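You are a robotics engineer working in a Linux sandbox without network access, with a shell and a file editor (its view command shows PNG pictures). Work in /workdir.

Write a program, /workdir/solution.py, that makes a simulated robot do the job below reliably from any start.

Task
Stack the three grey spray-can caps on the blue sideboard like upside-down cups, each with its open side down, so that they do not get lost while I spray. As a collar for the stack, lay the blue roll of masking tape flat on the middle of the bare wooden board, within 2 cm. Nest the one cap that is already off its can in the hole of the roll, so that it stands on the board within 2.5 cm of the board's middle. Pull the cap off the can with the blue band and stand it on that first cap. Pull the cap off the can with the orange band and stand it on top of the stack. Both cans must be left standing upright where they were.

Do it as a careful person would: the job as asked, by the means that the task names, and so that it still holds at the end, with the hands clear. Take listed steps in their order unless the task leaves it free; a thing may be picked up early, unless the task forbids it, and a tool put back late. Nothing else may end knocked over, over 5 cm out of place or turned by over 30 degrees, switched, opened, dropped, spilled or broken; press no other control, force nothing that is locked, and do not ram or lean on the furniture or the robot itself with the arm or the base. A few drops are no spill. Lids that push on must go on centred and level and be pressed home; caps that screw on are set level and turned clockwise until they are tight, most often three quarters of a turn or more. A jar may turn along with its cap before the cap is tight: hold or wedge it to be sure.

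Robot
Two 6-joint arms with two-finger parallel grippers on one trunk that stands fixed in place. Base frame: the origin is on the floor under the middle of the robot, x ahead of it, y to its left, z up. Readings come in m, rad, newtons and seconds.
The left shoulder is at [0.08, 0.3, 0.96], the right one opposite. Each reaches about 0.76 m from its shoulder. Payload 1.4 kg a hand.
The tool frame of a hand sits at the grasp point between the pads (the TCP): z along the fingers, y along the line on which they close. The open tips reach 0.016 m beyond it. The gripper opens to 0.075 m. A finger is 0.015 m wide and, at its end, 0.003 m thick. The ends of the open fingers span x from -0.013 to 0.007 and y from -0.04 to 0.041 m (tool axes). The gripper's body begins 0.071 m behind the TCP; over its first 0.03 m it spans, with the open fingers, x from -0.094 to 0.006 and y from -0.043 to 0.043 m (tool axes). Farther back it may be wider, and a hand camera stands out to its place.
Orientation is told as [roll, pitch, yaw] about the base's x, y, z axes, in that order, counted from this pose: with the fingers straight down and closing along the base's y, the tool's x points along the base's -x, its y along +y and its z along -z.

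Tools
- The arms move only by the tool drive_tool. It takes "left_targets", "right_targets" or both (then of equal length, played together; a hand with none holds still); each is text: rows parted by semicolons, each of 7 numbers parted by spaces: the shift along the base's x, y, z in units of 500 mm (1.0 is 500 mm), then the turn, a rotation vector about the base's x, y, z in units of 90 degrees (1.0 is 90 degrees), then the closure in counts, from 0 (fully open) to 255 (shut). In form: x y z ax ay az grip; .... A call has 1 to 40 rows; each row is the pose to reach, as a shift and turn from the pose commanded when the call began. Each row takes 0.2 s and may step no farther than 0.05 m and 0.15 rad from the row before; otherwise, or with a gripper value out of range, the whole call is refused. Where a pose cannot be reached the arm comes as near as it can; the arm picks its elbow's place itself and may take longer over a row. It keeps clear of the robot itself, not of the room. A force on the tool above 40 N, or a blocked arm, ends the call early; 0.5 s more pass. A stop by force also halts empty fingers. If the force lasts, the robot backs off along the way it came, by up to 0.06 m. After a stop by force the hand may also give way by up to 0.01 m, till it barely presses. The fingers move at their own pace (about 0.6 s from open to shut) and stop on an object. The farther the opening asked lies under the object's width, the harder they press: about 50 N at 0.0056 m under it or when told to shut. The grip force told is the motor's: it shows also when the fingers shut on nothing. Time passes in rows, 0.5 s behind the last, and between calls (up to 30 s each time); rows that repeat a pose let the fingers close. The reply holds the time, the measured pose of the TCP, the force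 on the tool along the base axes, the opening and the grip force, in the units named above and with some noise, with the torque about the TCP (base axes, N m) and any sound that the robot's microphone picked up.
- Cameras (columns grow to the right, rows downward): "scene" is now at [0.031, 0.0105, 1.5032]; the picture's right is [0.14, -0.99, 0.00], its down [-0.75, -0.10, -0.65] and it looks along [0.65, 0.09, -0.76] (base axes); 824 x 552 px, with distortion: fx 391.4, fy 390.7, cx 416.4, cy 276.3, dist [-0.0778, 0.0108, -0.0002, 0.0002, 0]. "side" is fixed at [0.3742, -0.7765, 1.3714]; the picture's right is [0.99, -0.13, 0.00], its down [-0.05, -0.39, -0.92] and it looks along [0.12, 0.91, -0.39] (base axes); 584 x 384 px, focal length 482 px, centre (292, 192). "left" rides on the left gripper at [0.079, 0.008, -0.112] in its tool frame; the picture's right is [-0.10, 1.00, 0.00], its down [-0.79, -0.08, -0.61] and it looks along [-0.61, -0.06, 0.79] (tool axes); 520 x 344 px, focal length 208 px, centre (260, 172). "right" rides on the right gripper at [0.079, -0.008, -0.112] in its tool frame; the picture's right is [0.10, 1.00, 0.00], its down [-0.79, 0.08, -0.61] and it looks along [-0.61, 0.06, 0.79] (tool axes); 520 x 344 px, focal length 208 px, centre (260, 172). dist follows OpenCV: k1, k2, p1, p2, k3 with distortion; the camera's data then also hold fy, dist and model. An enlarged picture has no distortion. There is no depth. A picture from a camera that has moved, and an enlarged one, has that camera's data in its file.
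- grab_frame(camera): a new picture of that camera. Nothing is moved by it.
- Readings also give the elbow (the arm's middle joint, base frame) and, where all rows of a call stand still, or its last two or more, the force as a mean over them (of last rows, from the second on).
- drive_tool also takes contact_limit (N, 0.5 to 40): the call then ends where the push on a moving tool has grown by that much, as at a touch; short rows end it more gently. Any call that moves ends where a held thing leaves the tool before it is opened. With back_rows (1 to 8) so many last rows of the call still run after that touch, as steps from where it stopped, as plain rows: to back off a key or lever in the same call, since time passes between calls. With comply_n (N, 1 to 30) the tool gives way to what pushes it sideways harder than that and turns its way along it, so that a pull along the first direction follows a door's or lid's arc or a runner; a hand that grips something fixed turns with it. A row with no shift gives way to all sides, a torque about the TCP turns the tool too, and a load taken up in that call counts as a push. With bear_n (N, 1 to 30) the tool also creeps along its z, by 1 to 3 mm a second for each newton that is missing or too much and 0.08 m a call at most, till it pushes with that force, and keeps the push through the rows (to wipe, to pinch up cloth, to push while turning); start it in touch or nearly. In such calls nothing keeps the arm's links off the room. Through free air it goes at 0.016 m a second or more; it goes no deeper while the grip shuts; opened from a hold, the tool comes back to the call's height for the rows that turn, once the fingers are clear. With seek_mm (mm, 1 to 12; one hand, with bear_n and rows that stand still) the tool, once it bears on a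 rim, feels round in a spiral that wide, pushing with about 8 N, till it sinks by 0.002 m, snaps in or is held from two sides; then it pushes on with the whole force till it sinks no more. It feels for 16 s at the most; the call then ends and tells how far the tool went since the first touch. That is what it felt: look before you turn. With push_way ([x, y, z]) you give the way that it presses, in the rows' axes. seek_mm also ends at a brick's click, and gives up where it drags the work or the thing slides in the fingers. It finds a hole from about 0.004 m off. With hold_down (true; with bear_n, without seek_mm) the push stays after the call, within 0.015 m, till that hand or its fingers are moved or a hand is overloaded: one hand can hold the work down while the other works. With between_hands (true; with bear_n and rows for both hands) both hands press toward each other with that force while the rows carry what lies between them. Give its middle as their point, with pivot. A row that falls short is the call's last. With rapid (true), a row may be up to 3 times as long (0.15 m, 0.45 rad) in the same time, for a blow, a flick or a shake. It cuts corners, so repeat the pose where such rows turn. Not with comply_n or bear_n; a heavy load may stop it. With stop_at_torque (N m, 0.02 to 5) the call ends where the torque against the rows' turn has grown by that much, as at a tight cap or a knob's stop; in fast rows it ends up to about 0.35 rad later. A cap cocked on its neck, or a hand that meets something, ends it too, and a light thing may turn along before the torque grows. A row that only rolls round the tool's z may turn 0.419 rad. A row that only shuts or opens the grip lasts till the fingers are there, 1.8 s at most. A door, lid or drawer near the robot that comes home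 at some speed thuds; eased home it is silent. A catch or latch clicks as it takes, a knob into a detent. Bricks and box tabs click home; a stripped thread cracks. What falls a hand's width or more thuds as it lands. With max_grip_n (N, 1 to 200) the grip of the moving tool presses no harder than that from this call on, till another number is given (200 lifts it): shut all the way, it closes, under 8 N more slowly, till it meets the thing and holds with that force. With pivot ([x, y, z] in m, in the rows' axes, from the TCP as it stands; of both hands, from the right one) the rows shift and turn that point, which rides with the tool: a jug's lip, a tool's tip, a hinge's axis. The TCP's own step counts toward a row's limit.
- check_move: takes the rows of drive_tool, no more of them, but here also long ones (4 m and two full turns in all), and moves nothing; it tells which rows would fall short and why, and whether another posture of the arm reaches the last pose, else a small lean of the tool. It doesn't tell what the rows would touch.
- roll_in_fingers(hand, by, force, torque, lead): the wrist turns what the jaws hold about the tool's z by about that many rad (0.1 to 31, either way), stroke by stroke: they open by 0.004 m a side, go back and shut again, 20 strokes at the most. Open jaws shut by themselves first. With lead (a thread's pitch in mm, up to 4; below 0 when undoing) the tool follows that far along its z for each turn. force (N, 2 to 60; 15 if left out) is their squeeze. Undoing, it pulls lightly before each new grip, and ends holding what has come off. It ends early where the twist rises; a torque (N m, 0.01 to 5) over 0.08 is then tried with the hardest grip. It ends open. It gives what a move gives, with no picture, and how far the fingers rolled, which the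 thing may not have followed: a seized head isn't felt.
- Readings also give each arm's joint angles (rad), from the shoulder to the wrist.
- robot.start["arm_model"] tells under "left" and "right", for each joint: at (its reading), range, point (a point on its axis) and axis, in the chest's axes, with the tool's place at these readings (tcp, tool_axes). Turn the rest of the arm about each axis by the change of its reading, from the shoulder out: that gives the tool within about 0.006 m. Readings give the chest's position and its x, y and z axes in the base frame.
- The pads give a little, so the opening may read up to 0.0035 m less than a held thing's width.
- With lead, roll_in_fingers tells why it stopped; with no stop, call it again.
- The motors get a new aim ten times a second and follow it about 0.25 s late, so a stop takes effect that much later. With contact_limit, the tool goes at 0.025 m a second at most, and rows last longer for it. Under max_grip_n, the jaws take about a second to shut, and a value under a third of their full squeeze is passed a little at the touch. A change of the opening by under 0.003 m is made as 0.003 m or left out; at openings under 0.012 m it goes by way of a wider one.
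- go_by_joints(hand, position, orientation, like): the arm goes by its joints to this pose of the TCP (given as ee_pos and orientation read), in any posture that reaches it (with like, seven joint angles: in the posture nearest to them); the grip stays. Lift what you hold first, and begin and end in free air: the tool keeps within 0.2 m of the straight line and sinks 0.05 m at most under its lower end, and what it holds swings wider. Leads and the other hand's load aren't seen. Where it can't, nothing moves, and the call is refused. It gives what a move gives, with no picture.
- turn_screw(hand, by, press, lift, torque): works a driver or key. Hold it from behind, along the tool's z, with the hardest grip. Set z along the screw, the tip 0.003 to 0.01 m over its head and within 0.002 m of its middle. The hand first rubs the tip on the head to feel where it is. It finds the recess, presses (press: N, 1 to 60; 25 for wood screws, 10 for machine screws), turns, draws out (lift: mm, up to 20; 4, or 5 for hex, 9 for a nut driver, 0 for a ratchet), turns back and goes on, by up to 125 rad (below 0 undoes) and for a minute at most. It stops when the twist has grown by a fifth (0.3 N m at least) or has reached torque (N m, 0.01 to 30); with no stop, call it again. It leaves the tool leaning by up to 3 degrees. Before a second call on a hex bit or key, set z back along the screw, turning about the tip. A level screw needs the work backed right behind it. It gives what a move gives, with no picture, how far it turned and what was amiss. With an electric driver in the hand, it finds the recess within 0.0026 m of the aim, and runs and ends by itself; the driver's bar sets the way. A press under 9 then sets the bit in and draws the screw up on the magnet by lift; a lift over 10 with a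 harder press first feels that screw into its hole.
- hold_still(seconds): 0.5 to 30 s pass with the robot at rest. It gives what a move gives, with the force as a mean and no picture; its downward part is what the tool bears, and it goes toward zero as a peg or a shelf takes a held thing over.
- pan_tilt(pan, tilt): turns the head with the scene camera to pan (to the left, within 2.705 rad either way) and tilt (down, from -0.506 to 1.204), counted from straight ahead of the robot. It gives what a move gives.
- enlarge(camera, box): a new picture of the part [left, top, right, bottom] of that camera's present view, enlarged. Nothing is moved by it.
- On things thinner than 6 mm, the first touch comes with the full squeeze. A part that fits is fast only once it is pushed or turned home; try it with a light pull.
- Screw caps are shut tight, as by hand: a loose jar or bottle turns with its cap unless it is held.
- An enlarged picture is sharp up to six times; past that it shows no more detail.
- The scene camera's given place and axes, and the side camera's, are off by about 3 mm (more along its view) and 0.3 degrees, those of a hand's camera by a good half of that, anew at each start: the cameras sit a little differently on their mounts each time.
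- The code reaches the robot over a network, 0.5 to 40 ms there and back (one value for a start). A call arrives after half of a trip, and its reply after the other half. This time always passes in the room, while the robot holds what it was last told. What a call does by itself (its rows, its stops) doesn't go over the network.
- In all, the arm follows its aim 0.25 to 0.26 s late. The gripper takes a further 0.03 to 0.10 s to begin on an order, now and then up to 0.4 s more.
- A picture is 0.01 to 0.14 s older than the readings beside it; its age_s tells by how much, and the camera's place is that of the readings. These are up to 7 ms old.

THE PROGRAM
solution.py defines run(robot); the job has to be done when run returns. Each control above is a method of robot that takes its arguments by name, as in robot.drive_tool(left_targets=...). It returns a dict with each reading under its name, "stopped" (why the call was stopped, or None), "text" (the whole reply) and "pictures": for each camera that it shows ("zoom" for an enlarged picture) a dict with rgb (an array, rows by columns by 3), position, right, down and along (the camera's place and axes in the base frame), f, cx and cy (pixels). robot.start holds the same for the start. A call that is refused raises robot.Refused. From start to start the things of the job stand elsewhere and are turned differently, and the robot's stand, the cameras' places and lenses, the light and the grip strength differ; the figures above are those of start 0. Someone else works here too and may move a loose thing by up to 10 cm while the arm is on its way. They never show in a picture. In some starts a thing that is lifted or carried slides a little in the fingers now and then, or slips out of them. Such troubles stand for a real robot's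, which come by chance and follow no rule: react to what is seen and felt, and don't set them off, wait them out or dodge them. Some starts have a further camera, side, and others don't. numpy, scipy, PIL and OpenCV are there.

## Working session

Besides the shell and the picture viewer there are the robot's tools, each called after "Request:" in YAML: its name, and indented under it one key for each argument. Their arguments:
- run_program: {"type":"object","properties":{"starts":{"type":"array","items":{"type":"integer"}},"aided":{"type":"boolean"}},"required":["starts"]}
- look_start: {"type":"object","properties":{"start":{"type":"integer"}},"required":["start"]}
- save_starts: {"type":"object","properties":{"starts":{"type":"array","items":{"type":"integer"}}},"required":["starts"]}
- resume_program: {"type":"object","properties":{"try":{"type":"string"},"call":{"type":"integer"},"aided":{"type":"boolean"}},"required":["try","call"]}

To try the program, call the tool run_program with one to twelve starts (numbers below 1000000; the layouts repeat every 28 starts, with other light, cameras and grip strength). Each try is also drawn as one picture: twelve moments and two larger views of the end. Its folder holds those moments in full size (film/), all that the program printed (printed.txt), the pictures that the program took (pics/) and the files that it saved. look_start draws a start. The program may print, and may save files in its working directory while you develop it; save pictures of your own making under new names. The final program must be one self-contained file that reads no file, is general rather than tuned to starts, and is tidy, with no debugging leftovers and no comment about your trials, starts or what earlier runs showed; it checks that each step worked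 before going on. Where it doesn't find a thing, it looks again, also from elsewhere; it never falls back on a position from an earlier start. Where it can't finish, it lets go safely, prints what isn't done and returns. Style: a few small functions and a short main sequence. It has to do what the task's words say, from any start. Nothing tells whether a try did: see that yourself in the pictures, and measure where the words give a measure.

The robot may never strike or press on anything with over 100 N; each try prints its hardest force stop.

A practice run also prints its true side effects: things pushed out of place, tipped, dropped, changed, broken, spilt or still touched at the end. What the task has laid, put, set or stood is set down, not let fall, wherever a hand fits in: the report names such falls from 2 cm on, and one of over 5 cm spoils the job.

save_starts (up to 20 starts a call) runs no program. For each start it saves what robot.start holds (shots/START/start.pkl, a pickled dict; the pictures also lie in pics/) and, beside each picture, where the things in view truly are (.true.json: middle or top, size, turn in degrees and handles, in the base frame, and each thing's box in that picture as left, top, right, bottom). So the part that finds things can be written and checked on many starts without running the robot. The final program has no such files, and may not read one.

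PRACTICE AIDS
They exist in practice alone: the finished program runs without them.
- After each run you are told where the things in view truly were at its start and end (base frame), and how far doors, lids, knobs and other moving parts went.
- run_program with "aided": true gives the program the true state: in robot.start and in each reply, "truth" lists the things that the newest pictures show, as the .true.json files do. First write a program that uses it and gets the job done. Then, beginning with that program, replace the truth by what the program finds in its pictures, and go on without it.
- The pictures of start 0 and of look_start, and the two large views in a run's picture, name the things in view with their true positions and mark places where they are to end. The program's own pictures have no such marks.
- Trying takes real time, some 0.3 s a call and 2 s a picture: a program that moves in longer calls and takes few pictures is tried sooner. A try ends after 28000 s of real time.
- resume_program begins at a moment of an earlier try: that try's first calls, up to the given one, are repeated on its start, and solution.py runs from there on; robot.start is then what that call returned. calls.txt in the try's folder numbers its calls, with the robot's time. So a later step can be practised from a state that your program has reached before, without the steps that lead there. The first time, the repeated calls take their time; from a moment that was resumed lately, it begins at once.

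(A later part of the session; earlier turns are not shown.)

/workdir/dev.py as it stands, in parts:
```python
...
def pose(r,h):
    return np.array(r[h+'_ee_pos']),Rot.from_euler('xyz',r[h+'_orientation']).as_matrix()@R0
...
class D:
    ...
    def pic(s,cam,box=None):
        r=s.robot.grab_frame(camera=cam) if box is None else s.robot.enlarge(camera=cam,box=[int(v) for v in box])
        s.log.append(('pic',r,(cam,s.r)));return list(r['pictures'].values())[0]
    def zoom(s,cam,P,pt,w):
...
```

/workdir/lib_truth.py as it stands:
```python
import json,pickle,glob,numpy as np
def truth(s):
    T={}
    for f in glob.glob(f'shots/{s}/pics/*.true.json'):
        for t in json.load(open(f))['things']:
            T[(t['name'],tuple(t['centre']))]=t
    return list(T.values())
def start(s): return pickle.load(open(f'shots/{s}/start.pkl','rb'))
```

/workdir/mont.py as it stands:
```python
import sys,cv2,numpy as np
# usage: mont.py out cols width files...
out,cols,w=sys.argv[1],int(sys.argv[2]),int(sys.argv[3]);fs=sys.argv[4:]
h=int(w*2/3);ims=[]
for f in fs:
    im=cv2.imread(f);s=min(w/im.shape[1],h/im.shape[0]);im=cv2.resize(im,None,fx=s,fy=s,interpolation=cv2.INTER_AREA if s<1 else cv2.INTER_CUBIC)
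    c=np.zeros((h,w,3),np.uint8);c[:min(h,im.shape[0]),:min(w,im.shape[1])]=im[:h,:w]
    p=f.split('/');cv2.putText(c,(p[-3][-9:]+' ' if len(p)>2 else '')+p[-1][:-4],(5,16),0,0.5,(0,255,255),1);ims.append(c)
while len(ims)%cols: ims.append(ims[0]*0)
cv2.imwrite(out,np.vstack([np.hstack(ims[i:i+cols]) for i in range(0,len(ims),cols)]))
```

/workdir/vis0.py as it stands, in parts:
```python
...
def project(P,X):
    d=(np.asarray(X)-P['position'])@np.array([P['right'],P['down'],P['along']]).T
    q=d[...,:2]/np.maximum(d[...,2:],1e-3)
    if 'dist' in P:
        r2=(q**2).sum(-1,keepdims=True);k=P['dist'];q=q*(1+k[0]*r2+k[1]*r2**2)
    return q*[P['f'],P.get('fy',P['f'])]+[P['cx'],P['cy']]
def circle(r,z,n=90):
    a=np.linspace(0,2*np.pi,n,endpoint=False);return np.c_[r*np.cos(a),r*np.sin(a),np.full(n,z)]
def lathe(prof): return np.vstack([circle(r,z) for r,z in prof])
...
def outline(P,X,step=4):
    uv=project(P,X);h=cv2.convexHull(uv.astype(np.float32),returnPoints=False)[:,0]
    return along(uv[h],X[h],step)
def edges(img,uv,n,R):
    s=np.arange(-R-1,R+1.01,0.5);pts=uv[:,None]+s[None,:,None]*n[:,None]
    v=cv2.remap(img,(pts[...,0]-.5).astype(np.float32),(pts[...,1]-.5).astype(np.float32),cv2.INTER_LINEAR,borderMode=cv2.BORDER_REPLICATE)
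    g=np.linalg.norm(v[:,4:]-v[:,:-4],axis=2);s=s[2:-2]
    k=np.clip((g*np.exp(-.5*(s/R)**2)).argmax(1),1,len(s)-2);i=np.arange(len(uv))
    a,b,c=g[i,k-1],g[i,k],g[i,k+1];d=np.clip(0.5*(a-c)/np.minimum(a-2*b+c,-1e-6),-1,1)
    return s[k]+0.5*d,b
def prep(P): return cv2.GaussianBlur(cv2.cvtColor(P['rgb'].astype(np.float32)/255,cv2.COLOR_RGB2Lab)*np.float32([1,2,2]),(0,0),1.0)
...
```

```bash
cd /workdir; cat > t2.py <<'E'
from vis0 import *
from lib_truth import truth
from dev import pose
import sys
CAP=[(0.0327,0)]+[(0.0322-.0046+.0046*np.cos(a),.0512-.0046+.0046*np.sin(a)) for a in np.radians([0,30,60,90])]
def models(s):
    M=[]
    for t in truth(s):
        c=np.r_[t['centre'][:2],0.8]
        if t['name']=='masking tape': M.append(lathe([(.056,0),(.056,.025)])+c);M.append(circle(.041,.025)+c)
        if t['name']=='lid' and t['centre'][2]<.9: M.append(lathe(CAP)+c)
        if t['name']=='spray can': M.append(lathe([(.0325,0)]+[(r,z+.1475) for r,z in CAP])+c)
        if t['name']=='bare sample board':
            M.append(Rot.from_euler('z',t['yaw'],degrees=True).apply([[x,y,z] for x in(-.095,.095) for y in(-.065,.065) for z in(0,.018)])+c)
    return M
def moved(P,x):
    R=Rot.from_rotvec(x[:3]);Q=dict(P);Q['position']=P['position']+x[3:]
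    for k in('right','down','along'):Q[k]=R.apply(P[k])
    return Q
def camfit(P,M):
    img=prep(P);dark=cv2.dilate((P['rgb'].max(2)<60).astype(np.uint8),np.ones((5,5)));H,W=dark.shape
    def samples(Q):
        o=[outline(Q,m,3) for m in M if ((m-Q['position'])@Q['along']).min()>0.03];X=np.vstack([a for a,b in o]);n=np.vstack([b for a,b in o]);uv=project(Q,X)
        k=(uv[:,0]>3)&(uv[:,0]<W-3)&(uv[:,1]>3)&(uv[:,1]<240);return X[k],n[k],uv[k]
    gx=cv2.Sobel(img,-1,1,0)/8;gy=cv2.Sobel(img,-1,0,1)/8
    X,n,uv=samples(P);best=(-1,None)
    for roll in np.radians([-4,-2,0,2,4]):
      for a in np.radians(np.arange(-7,7.1,.6)):
        for b in np.radians(np.arange(-7,7.1,.6)):
            x=np.r_[a*P['right']+b*P['down']+roll*P['along'],0,0,0];u=project(moved(P,x),X).astype(int);u=np.clip(u,0,[W-1,H-1])
            g=np.linalg.norm(gx[u[:,1],u[:,0]]*n[:,:1]+gy[u[:,1],u[:,0]]*n[:,1:],axis=1);sc=np.minimum(g,4).sum()
            if sc>best[0]:best=(sc,x)
    x=best[1]
    for R in(8,6,4,3,2,2):
        X,n,uv=samples(moved(P,x));d,g=edges(img,uv,n,R);tg=uv+d[:,None]*n
        r=least_squares(lambda y:((project(moved(P,y),X)-tg)*n).sum(1),x,loss='cauchy',f_scale=R/6,x_scale=.01);x=r.x
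    return x,np.mean(abs(r.fun)<0.6),X
if __name__=='__main__':
  out=[];k=0
  for s in(0,25,23):
    log=pickle.load(open(f'runs/006_start{s}/log.pkl','rb'));M=models(s)
    for tag,r,e in [l for l in log if l[0]=='pic'][1:19]:
        h,rr=e;P=r['pictures'][h];x,q,X=camfit(P,M);p,A=pose(rr,h);R=Rot.from_rotvec(x[:3])
        dp=R.apply(p-P['position'])+P['position']+x[3:]-p
        print(s,h[0],p.round(2),np.round(rr[h+'_joint angles'],1)[[0,1,3,4,5,6]],'rot tool',np.degrees(A.T@x[:3]).round(1),'dTCP',(dp*1e3).round(1),'q%.2f'%q)
        out.append((s,h,rr[h+'_joint angles'],x[:3],dp,q,log[0][1]['arm_model'][h]))
  pickle.dump(out,open('camerr.pkl','wb'))
E
python3 t2.py
```

```text
0 r [ 0.33 -0.15  1.1 ] [ 0.6 -0.   1.4  1.3  1.9  0.5] rot tool [-2.2 -1.4 -0. ] dTCP [-3.4  8.9  4.5] q0.81
0 r [ 0.35 -0.06  1.08] [ 0.7 -0.1  1.7  0.8  1.7  0.2] rot tool [-0.9 -2.3 -0.7] dTCP [-7.8 10.9  6. ] q0.79
0 r [ 0.35 -0.06  1.08] [ 0.6 -0.1  1.6  0.8  1.3 -0.3] rot tool [-1.3 -2.6 -2.1] dTCP [-1.5  4.9  9.6] q0.76
0 r [ 0.45 -0.    1.08] [0.7 0.4 1.2 0.8 1.7 0.1] rot tool [-2.2 -2.2 -1.2] dTCP [-0.9  3.   6.7] q0.67
0 r [ 0.5  -0.    1.07] [0.6 0.4 1.2 0.7 1.6 0.1] rot tool [ -9.7  13.8 -22.9] dTCP [104.8  77.9  71.8] q0.43
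0 r [ 0.33 -0.03  1.08] [0.8 0.2 1.3 1.2 1.7 0.3] rot tool [-1.8 -1.7 -0.7] dTCP [-3.7  9.8  3.6] q0.82
0 r [ 0.33 -0.03  0.92] [ 0.9 -0.   2.2  0.2  1.8  0.2] rot tool [-1.7 -1.8 -0.8] dTCP [-4.7  5.3  4.9] q0.74
0 r [ 0.3  -0.03  0.9 ] [ 0.9 -0.1  2.6 -0.4  1.8  0.1] rot tool [-1.5 -2.2 -1.3] dTCP [-7.   3.7  7.8] q0.76
0 r [ 0.3  -0.03  1.1 ] [ 0.9 -0.1  1.6  0.9  1.7  0.1] rot tool [-2.  -2.1 -1.4] dTCP [-5.5  8.8  8.1] q0.76
0 l [0.33 0.15 1.1 ] [ 0.6 -0.   1.4  1.3  1.9  0.5] rot tool [ 1.  -4.   2.4] dTCP [-1.5 -6.5  9.2] q0.81
0 l [0.35 0.06 1.08] [ 0.7 -0.1  1.7  0.8  1.7  0.2] rot tool [-0.6 -4.   3. ] dTCP [-3.9 -9.3 13.1] q0.76
0 l [0.35 0.06 1.08] [ 0.6 -0.1  1.6  0.8  1.3 -0.3] rot tool [-2.4 -3.2  4.6] dTCP [-6.4 -8.2 13.9] q0.67
0 l [0.45 0.   1.08] [0.7 0.3 1.2 0.8 1.7 0.1] rot tool [ 0.9 -5.4  3.6] dTCP [-6.1  7.4  8. ] q0.79
0 l [0.5  0.   1.07] [0.6 0.4 1.2 0.7 1.6 0.1] rot tool [ 0.3 -5.   3.2] dTCP [-7.   0.6 10.4] q0.79
0 l [0.33 0.03 1.08] [0.8 0.2 1.3 1.2 1.7 0.3] rot tool [ 0.1 -4.   3.1] dTCP [ -1.8 -10.3   8.1] q0.86
0 l [0.33 0.03 0.92] [ 0.9 -0.   2.2  0.2  1.8  0.2] rot tool [ 0.  -4.   2.5] dTCP [-4.5 -9.6 12.6] q0.75
0 l [0.3  0.03 0.9 ] [ 0.9 -0.1  2.6 -0.4  1.8  0.1] rot tool [-0.6 -3.8  2.8] dTCP [-7.7 -7.3 16.7] q0.67
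0 l [0.3  0.03 1.1 ] [ 0.9 -0.1  1.6  0.9  1.7  0.1] rot tool [-0.4 -4.6  3.1] dTCP [-10.7  -8.4  11.8] q0.85
25 r [ 0.33 -0.15  1.1 ] [ 0.6 -0.1  1.4  1.3  1.9  0.5] rot tool [-0.5 -1.3  0.5] dTCP [-4.   4.5  4.9] q0.80
25 r [ 0.35 -0.06  1.08] [ 0.7 -0.1  1.7  0.8  1.7  0.2] rot tool [ 0.5 -1.2  0.2] dTCP [-6.3  5.5  5. ] q0.83
25 r [ 0.35 -0.06  1.08] [ 0.6 -0.1  1.6  0.8  1.3 -0.3] rot tool [ 1.2 -1.  -0.4] dTCP [-7.5  5.4  5.4] q0.77
25 r [ 0.45 -0.    1.08] [0.7 0.4 1.2 0.8 1.7 0.1] rot tool [-0.6 -1.6 -0.3] dTCP [-4.4 -1.2  2.7] q0.81
25 r [0.5  0.   1.07] [0.6 0.4 1.2 0.7 1.7 0.1] rot tool [-0.8 -1.9 -0.2] dTCP [-5.2 -0.6  2.1] q0.82
25 r [ 0.33 -0.03  1.08] [0.8 0.2 1.3 1.2 1.7 0.2] rot tool [ 0.  -1.   0.1] dTCP [-4.9  6.4  2.4] q0.84
25 r [ 0.33 -0.03  0.93] [ 0.9 -0.   2.2  0.2  1.8  0.3] rot tool [ 0.2 -0.9  0.1] dTCP [-4.2  3.6  3.1] q0.72
25 r [ 0.3  -0.03  0.9 ] [ 0.9 -0.1  2.6 -0.4  1.8  0.1] rot tool [-0.1 -0.7 -0.3] dTCP [-4.5  0.6  4. ] q0.62
25 r [ 0.3  -0.03  1.1 ] [ 0.9 -0.1  1.6  0.9  1.7  0.1] rot tool [ 0.1 -1.6 -0.1] dTCP [-7.5  7.6  5.1] q0.89
25 l [0.33 0.15 1.1 ] [ 0.6 -0.   1.4  1.3  1.9  0.5] rot tool [-2.3  2.8  1.8] dTCP [ 2.3  7.8 -6.9] q0.80
25 l [0.35 0.06 1.08] [ 0.7 -0.1  1.7  0.8  1.7  0.2] rot tool [-1.8  3.6  1.4] dTCP [  3.9   7.5 -12.9] q0.82
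25 l [0.35 0.06 1.08] [ 0.6 -0.1  1.6  0.8  1.3 -0.3] rot tool [ 0.5  3.7 -0.1] dTCP [  0.9   5.3 -12.1] q0.85
25 l [0.45 0.   1.08] [0.7 0.3 1.2 0.8 1.7 0.1] rot tool [0.  3.1 1.8] dTCP [  5.   13.  -14.1] q0.68
25 l [ 0.5  -0.    1.07] [0.6 0.4 1.2 0.7 1.6 0.1] rot tool [0.2 3.6 1.7] dTCP [  4.6  10.7 -16. ] q0.77
25 l [0.33 0.03 1.08] [0.8 0.2 1.3 1.2 1.7 0.3] rot tool [-1.7  3.6  1.5] dTCP [ 4.6  7.9 -9.1] q0.76
25 l [0.33 0.03 0.93] [ 0.8 -0.   2.2  0.2  1.8  0.2] rot tool [-1.7  4.   2.2] dTCP [  5.9  10.1 -13.5] q0.73
25 l [0.3  0.03 0.9 ] [ 0.9 -0.1  2.6 -0.4  1.8  0.1] rot tool [-1.1  4.   2.2] dTCP [  9.5   9.5 -17. ] q0.70
25 l [0.3  0.03 1.1 ] [ 0.9 -0.2  1.6  0.9  1.7  0.1] rot tool [-1.4  3.6  1.8] dTCP [  4.8   5.8 -13.1] q0.84
23 r [ 0.33 -0.15  1.1 ] [ 0.6 -0.   1.4  1.3  1.9  0.5] rot tool [-0.1 -2.8 -1. ] dTCP [-4.9  4.7  7.9] q0.67
23 r [ 0.35 -0.06  1.08] [ 0.7 -0.1  1.7  0.8  1.7  0.2] rot tool [ 1.6 -2.4 -1.4] dTCP [-8.   7.6  7. ] q0.73
23 r [ 0.35 -0.06  1.08] [ 0.6 -0.1  1.6  0.8  1.3 -0.3] rot tool [ 2.3 -2.  -2.5] dTCP [-6.2  5.5  3.4] q0.75
23 r [ 0.45 -0.    1.08] [0.7 0.3 1.2 0.8 1.7 0.1] rot tool [-0.1 -3.7 -1.7] dTCP [-8.  -6.4  3.1] q0.73
23 r [ 0.5  -0.    1.07] [0.6 0.4 1.2 0.7 1.6 0.1] rot tool [-0.1 -3.2 -1.9] dTCP [-5.4 -3.5  4.9] q0.86
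23 r [ 0.33 -0.03  1.08] [0.8 0.2 1.3 1.2 1.7 0.2] rot tool [ 0.7 -3.  -1.8] dTCP [-3.1  7.9  4.6] q0.65
23 r [ 0.33 -0.03  0.92] [ 0.9 -0.   2.2  0.2  1.8  0.2] rot tool [ 0.6 -2.2 -1.6] dTCP [-6.   1.9  5.6] q0.59
23 r [ 0.3  -0.03  0.9 ] [ 0.9 -0.1  2.6 -0.4  1.8  0.1] rot tool [ 0.7 -2.3 -1.6] dTCP [-5.9 -1.3  8.1] q0.62
23 r [ 0.3  -0.03  1.1 ] [ 0.9 -0.2  1.6  0.9  1.7  0.1] rot tool [ 1.4 -2.5 -1.7] dTCP [-8.7 10.5  7. ] q0.70
23 l [0.33 0.15 1.1 ] [ 0.6 -0.   1.4  1.3  1.9  0.5] rot tool [-1.4  0.8  3. ] dTCP [1.  4.9 0.2] q0.75
23 l [0.35 0.06 1.08] [ 0.7 -0.1  1.7  0.8  1.7  0.2] rot tool [-1.3  1.2  2.7] dTCP [ 0.9  5.4 -3.8] q0.68
23 l [0.35 0.06 1.08] [ 0.6 -0.1  1.6  0.8  1.3 -0.3] rot tool [-0.5  1.6  2.3] dTCP [ 1.5  4.  -2.9] q0.81
23 l [0.45 0.   1.08] [0.7 0.4 1.1 0.9 1.7 0.1] rot tool [0.1 1.6 3.4] dTCP [ 5.2 10.3 -1.2] q0.80
23 l [0.5  0.   1.07] [0.6 0.4 1.2 0.7 1.6 0.1] rot tool [-0.1  1.6  3. ] dTCP [ 3.1  6.4 -2.9] q0.89
23 l [0.33 0.03 1.08] [0.8 0.2 1.2 1.2 1.7 0.3] rot tool [-1.4  1.1  2.8] dTCP [ 2.7  4.9 -2. ] q0.74
23 l [0.33 0.03 0.92] [ 0.9 -0.   2.2  0.2  1.8  0.3] rot tool [-1.   1.5  3.2] dTCP [ 2.7  8.6 -3.4] q0.74
23 l [0.3  0.03 0.9 ] [ 0.9 -0.1  2.6 -0.4  1.8  0.1] rot tool [-1.2  1.6  3.1] dTCP [ 4.2  7.5 -4.9] q0.82
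23 l [0.3  0.03 1.1 ] [ 0.9 -0.1  1.6  0.9  1.7  0.1] rot tool [-1.2  0.9  3.1] dTCP [ 1.9  2.9 -3.2] q0.77
```

```bash
cd /workdir; cat > t3.py <<'E'
from vis0 import *
from dev import pose
log=pickle.load(open('runs/006_start0/log.pkl','rb'))
L=[l for l in log if l[0]=='pic'][-6:]
ims=[]
for l in (L[1],L[3]):
    P=l[1]['pictures']['zoom'];print(P['f'],P['cx'],P['cy'],P['rgb'].shape,l[2][1]['right_opening'])
    p,A=pose(l[2][1],'right');print(A.T@(P['position']-p),A.T@P['right'],A.T@P['down'],A.T@P['along'])
    im=((P['rgb'][:,:,::-1]/255.)**0.55*255).astype(np.uint8);im=cv2.resize(im,None,fx=1.8,fy=1.8,interpolation=cv2.INTER_CUBIC)
    ims.append(im)
cv2.imwrite('pics/a.png',np.hstack(ims))
E
python3 t3.py
```

```text
269.8 260.0 120.4 (344, 520, 3) 0.0749
[ 0.079 -0.008 -0.112] [ 0.099  0.995 -0.001] [-0.787  0.077 -0.612] [-0.609  0.062  0.791]
269.8 260.0 120.4 (344, 520, 3) 0.046
[ 0.08  -0.008 -0.112] [ 0.099  0.995 -0.002] [-0.787  0.077 -0.612] [-0.609  0.062  0.791]
```

View /workdir/pics/a.png

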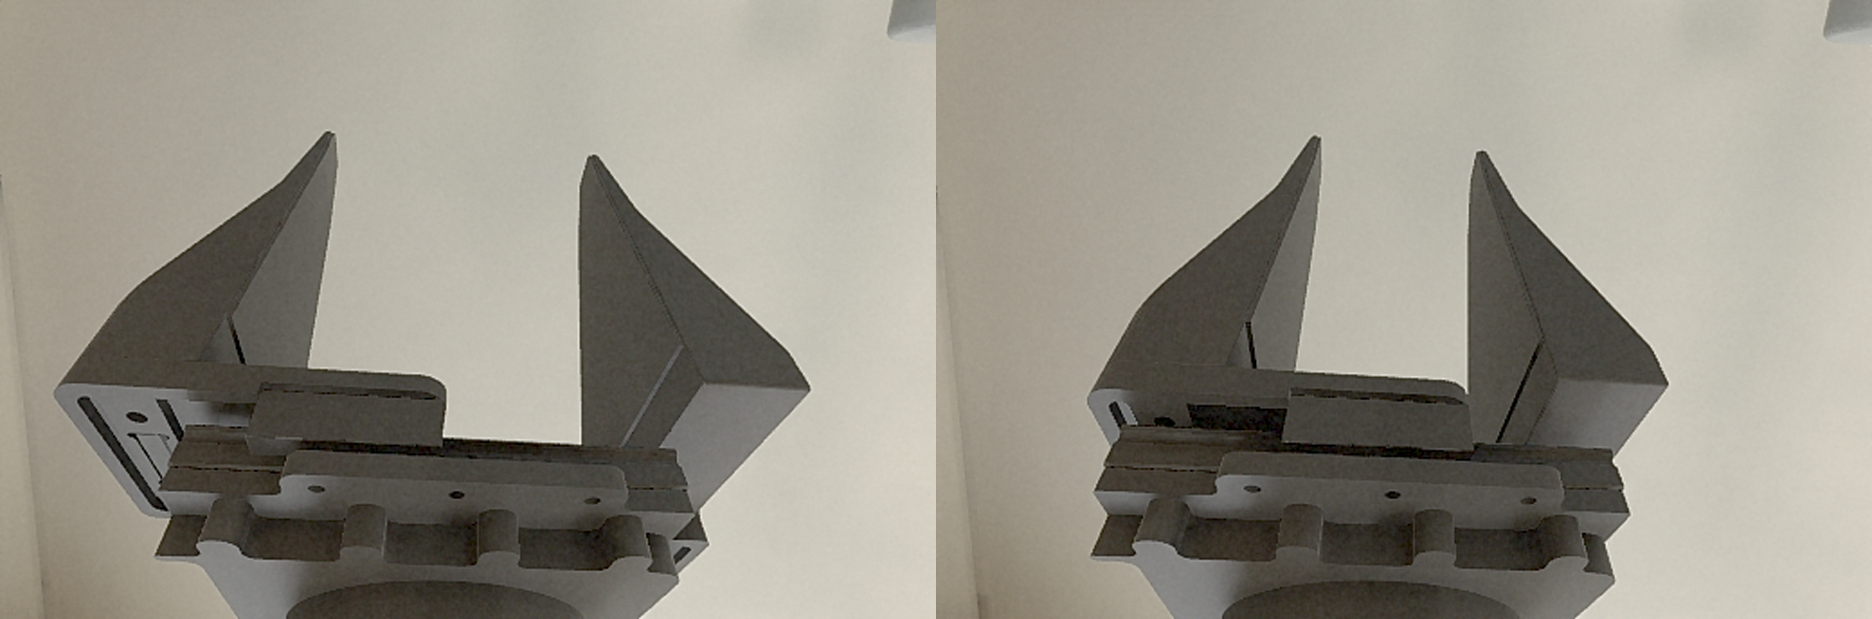

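```bash
cd /workdir; cat > t4.py <<'E'
import numpy as np
np.set_printoptions(precision=4,suppress=True)
C=np.array([.079,-.008,-.112]);A=np.array([[.099,.995,-.001],[-.787,.077,-.612],[-.609,.062,.791]])
ray=lambda u,v:np.array([(u/1.8-260)/269.8,(v/1.8-120.4)/269.8,1])@A
def tri(a,b,sg):
    r1=ray(*a);r2=ray(b[0]-936,b[1]);t=np.linalg.lstsq(np.c_[r1,-r2],np.array([0,sg*.01445,0]),rcond=None)[0];return C+t[0]*r1
for n,a,b,sg in[('tipL',(330,131),(1316,136),-1),('tipR',(593,155),(1481,151),1),('baseoutL',(54,392),(1088,398),-1),('baseoutR',(810,389),(1669,384),1),('baseinR',(704,382),(1560,378),1),('kinkL',(279,183),(1280,185),-1),('kink2L',(124,299),(1143,305),-1),('padendR',(684,345),(1542,342),1)]:
    print(n,tri(a,b,sg))
for n,a,y in[('R far edge',(581,185),.0375),('R far edge',(580,300),.0375),('R far edge',(582,445),.0375),('R near edge',(632,240),.0375),('R near',(684,345),.0375),('L far',(337,160),-.0375),('L far',(309,366),-.0375),('L near',(232,315),-.0375),('tipL',(333,132),-.0375),('tipR',(590,156),.0375)]:
    r=ray(*a);print(n,C+r*(y-C[1])/r[1])
E
python3 t4.py
```

```text
tipL [ 0.0087 -0.0411  0.0149]
tipR [0.0093 0.0364 0.0132]
baseoutL [ 0.0067 -0.0641 -0.0698]
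baseoutR [ 0.0072  0.0613 -0.0617]
baseinR [ 0.0081  0.0409 -0.0622]
kinkL [ 0.0142 -0.0441 -0.0209]
kink2L [ 0.0085 -0.0627 -0.0523]
padendR [ 0.0111  0.0381 -0.0567]
R far edge [-0.0053  0.0375  0.019 ]
R far edge [-0.0287  0.0375 -0.0096]
R far edge [-0.0521  0.0375 -0.043 ]
R near edge [ 0.0095  0.0375 -0.0258]
R near [ 0.012   0.0375 -0.0575]
L far [ 0.0045 -0.0375  0.0062]
L far [-0.0295 -0.0375 -0.0379]
L near [ 0.0197 -0.0375 -0.0635]
tipL [ 0.0144 -0.0375  0.0042]
tipR [0.0059 0.0375 0.0185]
```

```bash
cd /workdir; cat > geo0.py <<'E'
import numpy as np
from scipy.spatial.transform import Rotation as Rot
UP=np.array([0,0,1.])
SIDE={'left':1,'right':-1}
def unit(v): return v/np.maximum(np.linalg.norm(v,axis=-1,keepdims=True),1e-9)
def dot(a,b): return (a*b).sum(-1,keepdims=True)
def axes(yaw,tilt):
    yaw,tilt=np.broadcast_arrays(yaw,tilt)
    c,s,ct,st=np.cos(yaw),np.sin(yaw),np.cos(tilt),np.sin(tilt)
    return np.stack([np.stack([-c*ct,-s*ct,-st],-1),np.stack([-s,c,0*c],-1),np.stack([c*st,s*st,-ct],-1)],-1)
def hand_balls(side,half):
    b=[(.079,.008*side,-.112,.019),(.05,.005*side,-.119,.008),(.025,0,-.125,.008),(0,0,-.131,.008)]
    b+=[(-.044,0,z,.032) for z in(-.115,-.145,-.175,-.205)]+[(-.084,0,-.165,.036),(-.105,0,-.165,.036)]
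    b+=[(x,y,-.083,.02) for x in(-.012,-.044,-.076) for y in(-.03,0,.03)]
    for s in(-1,1):
        b+=[(x,s*(half+.012),-.059,.016) for x in(-.006,-.035,-.068)]
        b+=[(x,s*(half+.008),-.032,.012) for x in(-.003,-.028)]
        b+=[(-.001,s*(half+.003),-.01,.009),(-.017,s*(half+.003),-.01,.009),(-.002,s*half,.008,.009)]
    return np.array(b)
def arm_balls(side,p,R,half=.0375):
    """p (...,3), R (...,3,3) -> centres (...,n,3), radii (n), slack (...) (negative: out of reach)"""
    x,y,z=R[...,0],R[...,1],R[...,2]
    root=np.array([.06,.3*side,.96]);centre=p-.0445*x-.1655*z
    out=unit((centre-root)*[1,1,0]);normal=np.cross(UP,out)
    link=unit(z-dot(z,normal)*normal);wrist=centre-.0746*link
    shoulder=root+.02*out;d=wrist-shoulder;L=np.linalg.norm(d,axis=-1,keepdims=True)
    bend=np.arccos(np.clip((L**2-.264**2-.2522**2)/(2*.264*.2522),-1,1))
    lift=np.arccos(np.clip((L**2+.264**2-.2522**2)/(2*.264*L),-1,1))
    q2=np.arctan2(dot(d,out),d[...,2:])-lift;q3=bend+.240
    q4=np.arctan2(dot(link,out),link[...,2:])%(2*np.pi)-q2-q3
    q6=np.arctan2(dot(np.cross(link,normal),y),dot(np.cross(link,normal),x))
    way=lambda a:np.sin(a)*out+np.cos(a)*UP
    elbow=shoulder+.264*way(q2);fore=way(q2+q3)
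    slack=np.minimum.reduce([(.5162-L)*10,1.536-abs(q4),3.054-q3,q2+1.536,2.06-abs(q6),1.53-abs(np.arcsin(dot(z,normal)))])[...,0]
    B=hand_balls(side,half)
    c=[shoulder+(elbow-shoulder)*k for k in(.3,.55,.8,1)]+[wrist-fore*k for k in np.arange(0,.26,.035)]
    r=[.045,.045,.045,.05]+[.03,.032,.034,.035,.036,.038,.04,.042]
    return np.concatenate([np.stack(c,-2),p[...,None,:]+B[:,:3]@np.swapaxes(R,-1,-2)],-2),np.r_[r,B[:,3]],slack,(q2,q3,q4,q6)
E
cat > t5.py <<'E'
from vis0 import *
from geo0 import *
from dev import pose
log=pickle.load(open('runs/005_start0/log.pkl','rb'))
L=[l for l in log if l[0]=='pic']
for k,i in enumerate((1,2,3,5)):
    tag,r,(cam,rr)=L[i];P=list(r['pictures'].values())[0];p,A=pose(rr,'right')
    c,rad,sl,q=arm_balls(-1,p,A);print(np.ravel(q),rr['right_joint angles'],sl)
    sc=824/P['rgb'].shape[1];im=cv2.resize(P['rgb'][:,:,::-1].copy(),None,fx=sc,fy=sc,interpolation=cv2.INTER_CUBIC);im=((im/255.)**.7*255).astype(np.uint8)
    for ci,ri in zip(c,rad):
        u=project(P,ci)*sc;cv2.circle(im,tuple(map(int,u)),int(sc*P['f']*ri/((ci-P['position'])@P['along'])),(0,255,0),1,cv2.LINE_AA)
    cv2.imwrite(f'pics/b{k+1}.png',im)
E
python3 t5.py;python3 mont.py pics/a.png 2 824 pics/b[1-4].png
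```

```text
[ 0.57   1.806 -0.794  3.137] [0.482, 0.571, 0.0, 1.808, -0.798, 1.806, 0.003] -1.0770276600660451
[ 0.57   1.806 -0.794  3.137] [0.482, 0.571, 0.0, 1.808, -0.798, 1.806, 0.003] -1.0770276600660451
[ 0.57   1.806 -0.794  3.137] [0.482, 0.571, 0.0, 1.808, -0.798, 1.806, 0.003] -1.0770276600660451
[ 0.55   1.835 -0.802  1.576] [0.391, 0.55, 0.0, 1.836, -0.803, 1.714, 1.566] 0.48403761614522267
```

View /workdir/pics/a.png

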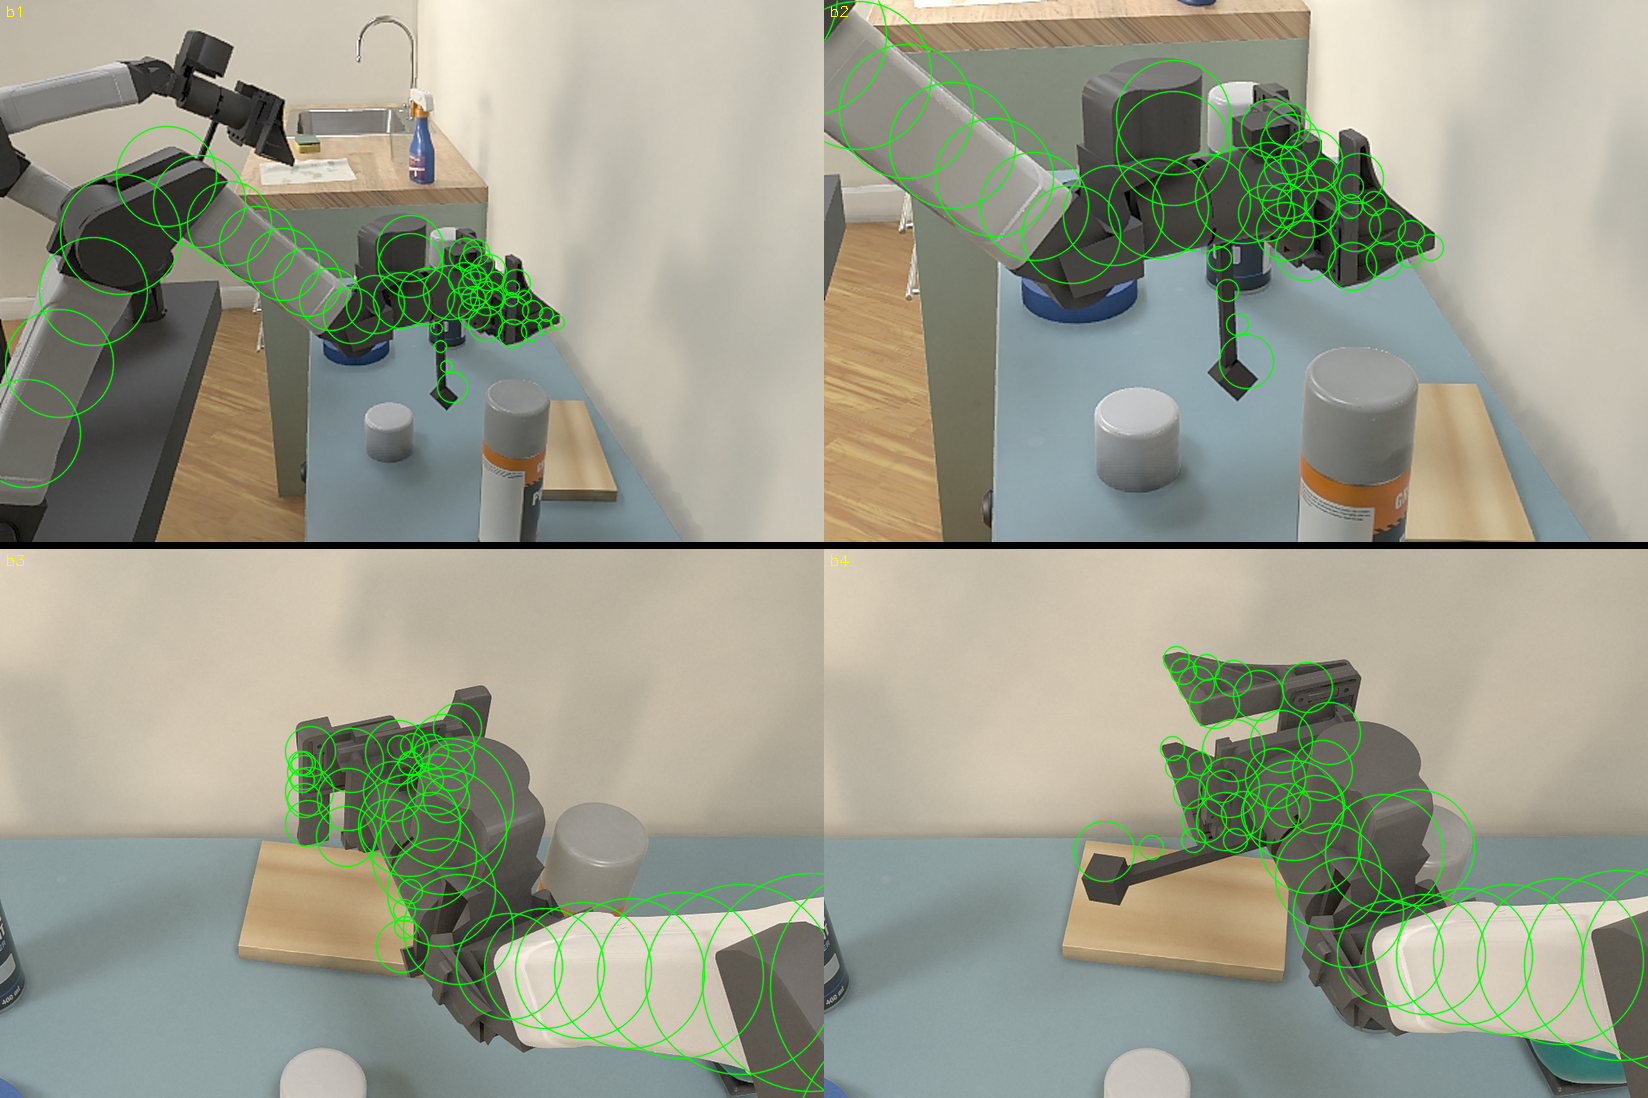

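```bash
cd /workdir; python3 - <<'E'
s=open('geo0.py').read()
s=s.replace("np.cross(link,normal),y),dot(np.cross(link,normal),x))","np.cross(normal,link),y),dot(np.cross(normal,link),x))")
s=s.replace("[(.079,.008*side,-.112,.019),(.05,.005*side,-.119,.008),(.025,0,-.125,.008),(0,0,-.131,.008)]","[(.086,.009*side,-.122,.016),(.056,.006*side,-.125,.008),(.032,.004*side,-.127,.008),(.008,0,-.13,.008)]")
s=s.replace("(-.084,0,-.165,.036),(-.105,0,-.165,.036)","(-.1,0,-.165,.04)").replace("[.03,.032,.034,.035","[.038,.033,.034,.035")
open('geo0.py','w').write(s)
E
cat > t6.py <<'E'
from geo0 import *
from lib_truth import *
def cyl(c,r,posts):
    o=np.full(c.shape[:-2],1.)
    for x,y,R,top in posts:
        h=np.hypot(c[...,0]-x,c[...,1]-y)-R;v=c[...,2]-top
        d=np.where((h>0)&(v>0),np.hypot(h,v),np.maximum(h,v))-r;o=np.minimum(o,d.min(-1))
    return o
Y,T=np.meshgrid(np.radians(np.arange(-60,61,5)),np.radians(np.arange(20,96,2.5)));Y=Y.ravel();T=T.ravel()
def best(side,xy,z,posts,off=0,edge=.33,cap=0.03,full=False,own=None):
    yaw=np.arctan2(xy[1]-.3*side,xy[0]-.06)+Y;R=axes(yaw,T);p=np.r_[xy,z]+off*R[...,1]
    c,r,sl,q=arm_balls(side,p,R)
    cl=cyl(c,r,posts);tb=np.where(c[...,0]+r>edge,c[...,2]-r-.8,1)[:,:-16].min(-1);cl=np.minimum(cl,tb+0.01)
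    if own is not None: cl=np.minimum(cl,cyl(c[:,:-16],r[:-16],[own])+0.015)
    cl=np.where(sl>0.08,cl,-1)
    if full: return c,r,cl
    sc=np.minimum(cl,cap)-0.005*abs(Y)-0.005*abs(T-.9);i=sc.argmax()
    return ('%3d(%3d,%2d)'%(cl[i]*1e3,np.degrees(Y[i]).round(),np.degrees(T[i]).round()) if cl[i]>-1 else '     --    '),cl[i]
def lay(s):
    Tt=truth(s);g=lambda n:[t['centre'][:2] for t in Tt if t['name']==n]
    b,o=sorted(g('spray can'),key=lambda t:-t[1]);lid=[t['centre'][:2] for t in Tt if t['name']=='lid' and t['centre'][2]<.9][0]
    v=g('hand vacuum')[0];cl=[(v[0]-.174*k,v[1]+.985*k,.05,.956) for k in(-.05,0,.05,.1,.14)]+[(*g('dial')[0],.033,.86)]
    return b,o,lid,g('masking tape')[0],g('bare sample board')[0],cl,v[0]-.2
if __name__=='__main__':
  for s in range(28):
    b,o,lid,tape,bd,cl,edge=lay(s);out='%2d'%s
    cans=[(*b,.033,.999),(*o,.033,.999)]
    for side in(1,-1):
        out+=' || '+max((best(side,bd,.843,cans+cl+[(*lid,.033,.851)],off,edge) for off in(-.047,.047)),key=lambda a:a[1])[0]
        out+=best(side,bd,.86,cans+cl,0,edge)[0]+best(side,bd,.905,[(*b,.033,.979),cans[1]]+cl,0,edge)[0]+best(side,bd,.956,[(*b,.033,.979),(*o,.033,.979)]+cl,0,edge)[0]
    print(out)
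E
python3 t6.py
```

```text
 0 ||  36(  0,55) 53(  0,55) 87(  0,58) 95(  0,63) ||  30(  0,50) 48(  0,53) 51(  0,53) 51(  0,53)
 1 ||  23(-15,60) 27(  0,65) 72(  0,65) 82(  0,70) ||  33(  0,48) 36(  0,53) 53(  0,53) 53(  0,53)
 2 ||  43(  0,53) 60(  0,53)105(  0,53)121(  0,53) ||  37(  0,50) 46(  0,53) 71(  0,53) 71(  0,53)
 3 ||  34(  0,45) 30(-10,48) 29(-10,50) 29(-10,50) ||  43(  0,53) 60(  0,53)105(  0,53)104(  0,58)
 4 ||  32( 30,42) 34( 10,48) 33( 10,53) 33( 10,53) ||  43(  0,53) 53(  0,55) 92(  0,58) 94(  0,60)
 5 || -43(-10,88)     --     13(  0,90) 58(  0,92) ||  10(-10,65) 12(-30,70) 31(-35,75) 30( -5,68)
 6 ||  29( 40,55) 30( 10,55) 76(  0,58) 83(  0,60) ||  30(-20,58) 34(  0,63) 72(  0,65)113(  0,68)
 7 ||  43(  0,53) 60(  0,53)105(  0,53)126(  0,53) ||  43(  0,53) 60(  0,53) 75(  0,55) 75(  0,58)
 8 ||  43(  0,53) 47(  0,53) 91(  0,53) 91(  0,53) ||  -2(-10,70)  8(  0,72) 47(  0,75) 92(  0,78)
 9 ||  43(  0,53) 60(  0,53)105(  0,53)129(  0,58) ||  37(-30,53) 51(  0,53) 65(  0,53) 65(  0,53)
10 ||  17( -5,63) 27(  5,65) 66(  0,68) 82(  0,70) ||  34(  0,55) 35(  0,55) 54(  0,58) 97(  0,63)
11 ||  43(  0,53) 60(  0,53)105(  0,53)114(  0,53) ||  43(  0,53) 60(  0,53) 94(  0,53) 94(  0,55)
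12 || -14(-15,75) -9(  0,80) 35(  0,80) 74(  0,82) ||  35(  0,53) 60(  0,53) 73(  0,53) 73(  0,53)
13 ||  17(-15,63) 21(  0,68) 66(  0,68)104(  0,72) ||  36(  0,55) 31( -5,55) 45(  0,58) 46(  0,60)
14 ||  43(  0,53) 60(  0,53) 77(  0,53) 79(  0,53) ||   7(  0,53) 26(-35,63) 33(-20,58) 33(-20,63)
15 ||  31(  0,48) 30(-10,48) 32( 10,53) 32( 10,55) ||  -2(-15,70)  2(  0,75) 47(  0,75) 86(  0,80)
16 ||  43(  0,53) 60(  0,53)105(  0,53)131(  0,55) ||  43(  0,53) 52(  0,53) 84(  0,53) 94(  0,53)
17 ||  43(  0,53) 44(  0,53) 70(  0,53) 70(  0,55) ||  43(  0,53) 60(  0,53)105(  0,53)142(  0,55)
18 ||  33(  0,53) 31(  5,48) 30(  5,53) 30(  5,53) ||  30(  0,58) 47(  0,58) 78(  0,60)101(  0,63)
19 ||  43(  0,53) 46(  0,53) 46(  0,53) 47(  0,55) ||  30(-15,58) 39(  0,60) 61(  0,63) 78(  0,65)
20 ||  43(  0,53) 60(  0,53)103(  0,53)102(  0,53) ||  43(  0,53) 60(  0,53) 72(  0,53) 72(  0,53)
21 ||  43(  0,53) 60(  0,53) 73(  0,53) 73(  0,53) ||  16(-30,53) 20(-10,55) 49(  0,58) 65(  0,63)
22 ||  30(  5,58) 29( 15,58) 66(  0,60) 77(  0,63) ||  32(  0,48) 37(  0,53) 52(  0,53) 52(  0,53)
23 ||  43(  0,53) 58(  0,53) 65(  0,53) 65(  0,55) ||  36(  0,55) 53(  0,55) 92(  0,58) 98(  0,60)
24 ||  10(-10,65) 21(  0,68) 59(  0,70)104(  0,72) ||  32(  0,53) 30( -5,53) 60(  0,55) 71(  0,60)
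25 ||  43(  0,53) 60(  0,53) 79(  0,55) 79(  0,58) ||  31( 20,53) 60(  0,53) 75(  0,53) 75(  0,58)
26 ||  -2(-10,70)  8(  0,72) 47(  0,75) 78(  0,78) ||  41(  0,53) 60(  0,53) 92(  0,53) 92(  0,53)
27 ||  39(  0,53) 30(  5,48) 30(  5,48) 30(  5,48) ||      --         --         --         --    
```

```bash
cd /workdir; cat > t7.py <<'E'
import t6
from t6 import *
t6.Y,t6.T=[a.ravel() for a in np.meshgrid(np.radians(np.arange(-60,61,10)),np.radians(np.arange(40,96,5)))];Y,T=t6.Y,t6.T
for s in range(28):
    b,o,lid,tape,bd,cl,edge=lay(s);out='%2d'%s
    for can,oth,top in((b,o,.87),(o,b,.92)):
        posts=cl+[(*oth,.033,.999),(*bd,.056,.843),(*bd,.033,top)]
        for side in(1,-1): # side holds the can
            c2,r2,k2=best(-side,can,.98,posts,0,edge,full=True,own=(*can,.033,.999));bs=(-1,)
            j=np.where(k2>0.012)[0]
            for z in(.875,.89,.905,.92):
                c1,r1,k1=best(side,can,z,posts,0,edge,full=True,own=(*can,.033,.999));i=np.where(k1>0.012)[0]
                if not len(i) or not len(j): continue
                a=c1[i][:,12:].astype(np.float32);bb=c2[j][:,12:].astype(np.float32)
                d=np.array([(np.linalg.norm(aa[None,:,None]-bb[:,None],axis=-1)-r1[12:,None]-r2[12:]).min((1,2)) for aa in a])
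                m=np.minimum(np.minimum(k1[i,None],k2[j]),d);sc=np.minimum(m,.025)-.005*(abs(Y[i,None])+abs(Y[j]))-.005*abs(T[j]-1)
                u,v=np.unravel_index(sc.argmax(),sc.shape)
                if sc[u,v]>bs[0]: bs=(sc[u,v],m[u,v]*1e3,z,*np.degrees([Y[i[u]],T[i[u]],Y[j[v]],T[j[v]]]).round())
            out+=' | '+('%s %3d z%.3f (%3d,%2d)(%3d,%2d)'%('.LR'[side],*bs[1:]) if bs[0]>-1 else ' '*29)
    print(out)
E
time python3 t7.py
```

```text
 0 | L  15 z0.920 (-50,95)( 20,90) | R  14 z0.920 (  0,95)(  0,40) | L  14 z0.920 (  0,95)(  0,40) | R   6 z0.920 ( 30,85)(-40,95)
 1 | L  16 z0.920 (-50,95)( 20,60) | R  16 z0.920 ( 10,95)(-20,40) | L  26 z0.875 ( 10,90)(  0,55) | R  20 z0.875 (-40,85)(  0,60)
 2 | L  14 z0.920 (-60,90)( 20,75) | R  14 z0.920 (  0,95)(  0,40) | L  29 z0.875 ( 30,90)(  0,55) | R  24 z0.875 (-40,85)(  0,45)
 3 | L  25 z0.875 ( 30,85)(-10,45) | R  27 z0.875 (-20,90)(  0,55) | L  14 z0.920 ( 10,95)(  0,40) | R  12 z0.905 ( 50,90)(-10,60)
 4 | L  12 z0.905 (-30,90)(  0,50) | R  16 z0.920 ( 10,95)(-10,40) | L  14 z0.920 (  0,95)(  0,40) | R  16 z0.920 ( 30,95)(-40,90)
 5 | L  13 z0.905 (-50,90)( 20,75) | R  19 z0.875 (-30,80)(  0,40) | L  14 z0.920 ( 10,95)(  0,40) | R  11 z0.905 ( 20,90)(-10,55)
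 6 | L  25 z0.875 ( 40,85)(  0,45) | R  27 z0.875 (-20,90)(  0,55) | L  14 z0.920 (  0,95)(-10,40) | R  15 z0.920 ( 60,90)(-20,60)
 7 | L  17 z0.875 ( 50,85)( 10,65) | R  29 z0.875 (-20,90)(  0,55) | L  15 z0.920 (  0,95)( 20,45) | R  12 z0.905 ( 30,90)(  0,50)
 8 | L  25 z0.875 ( 40,85)(  0,45) | R  26 z0.875 (  0,90)(  0,55) | L  14 z0.920 (  0,95)(-10,40) | R  13 z0.905 ( 50,90)(-10,60)
 9 | L  14 z0.920 (-60,90)( 20,70) | R  16 z0.920 ( 30,95)(  0,40) | L  29 z0.875 ( 20,90)(  0,55) | R  20 z0.875 (-40,85)(  0,60)
10 | L  25 z0.875 ( 40,85)(  0,45) | R  26 z0.875 (  0,90)(  0,55) | L  26 z0.875 (  0,90)(  0,55) | R  24 z0.875 (-40,85)(  0,45)
11 | L  22 z0.875 ( 40,85)(  0,55) | R  25 z0.875 (-40,90)(  0,55) | L  16 z0.920 (-30,95)(  0,40) | R  14 z0.920 ( 60,90)(-20,70)
12 | L  17 z0.920 (-60,95)( 20,60) | R  15 z0.920 ( 30,95)(  0,45) |                               |                              
13 | L  12 z0.905 (-40,90)( 30,85) | R  14 z0.920 (  0,95)(  0,40) | L  14 z0.920 (  0,95)(-10,40) | R  12 z0.905 ( 50,90)(-10,60)
14 |                               | R  14 z0.920 (  0,95)(  0,40) | L  16 z0.920 (  0,95)( 20,40) | R  13 z0.905 (-20,90)(  0,45)
15 | L  13 z0.875 ( 20,80)(-20,55) | R  24 z0.875 (-50,85)(-20,45) | L  14 z0.920 (  0,95)(  0,40) | R  16 z0.920 ( 30,95)(-40,80)
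16 | L  16 z0.875 ( 50,85)( 10,65) | R  29 z0.875 (-20,90)(  0,55) | L  26 z0.875 ( 20,90)(  0,55) | R  24 z0.875 (-50,85)(  0,45)
17 | L  26 z0.875 ( 40,85)(  0,45) | R  27 z0.875 (-20,90)(  0,55) | L  14 z0.920 (  0,95)(  0,40) | R  -5 z0.875 ( 10,75)(-10,75)
18 | L  23 z0.875 ( 30,85)(  0,50) | R  24 z0.875 (-40,85)(  0,40) | L  26 z0.875 (  0,90)(  0,55) | R  24 z0.875 (-40,85)(  0,50)
19 | L  17 z0.920 (-60,95)( 20,95) | R  14 z0.920 (  0,95)(  0,40) | L  26 z0.875 (  0,90)(  0,55) | R  24 z0.875 (-40,85)(  0,45)
20 | L  23 z0.875 ( 50,85)( 10,50) | R  26 z0.875 (-10,90)(  0,55) | L  14 z0.920 (  0,95)(-10,40) | R  13 z0.905 ( 30,90)(-40,80)
21 | L  14 z0.920 (-60,90)( 20,80) | R  14 z0.920 (  0,95)(  0,40) | L  24 z0.875 ( 50,85)(  0,45) | R  24 z0.875 (-40,85)( 10,45)
22 | L  26 z0.875 ( 30,85)(-20,40) | R  26 z0.875 (-50,85)(  0,40) | L  25 z0.875 ( 40,85)(  0,40) | R  11 z0.875 (-20,80)(  0,55)
23 | L  14 z0.920 (-60,90)( 20,70) | R  16 z0.920 (  0,95)(-30,40) | L  14 z0.920 ( 10,95)(  0,40) | R  14 z0.920 ( 50,90)(-30,70)
24 | L  13 z0.905 (-50,90)( 20,75) | R  14 z0.920 (  0,95)(  0,40) | L  30 z0.875 ( 30,90)(  0,55) | R  22 z0.875 (-30,85)(  0,50)
25 | L  14 z0.920 (-60,90)( 20,70) | R  16 z0.920 ( 10,95)(-20,40) | L  16 z0.920 (-20,95)( 10,40) | R  14 z0.920 ( 50,90)(-30,70)
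26 | L  23 z0.875 ( 40,85)(  0,45) | R  26 z0.875 (  0,90)(  0,55) | L  30 z0.875 ( 20,90)(  0,55) | R  22 z0.875 ( 40,85)(-40,95)
27 | L  14 z0.920 (-50,90)( 30,85) | R  19 z0.875 (-30,80)(  0,40) | L  14 z0.920 (  0,95)(-10,40) | R  17 z0.920 ( 40,95)(-30,60)
real	2m59.147s
user	2m22.366s
sys	0m35.889s
```

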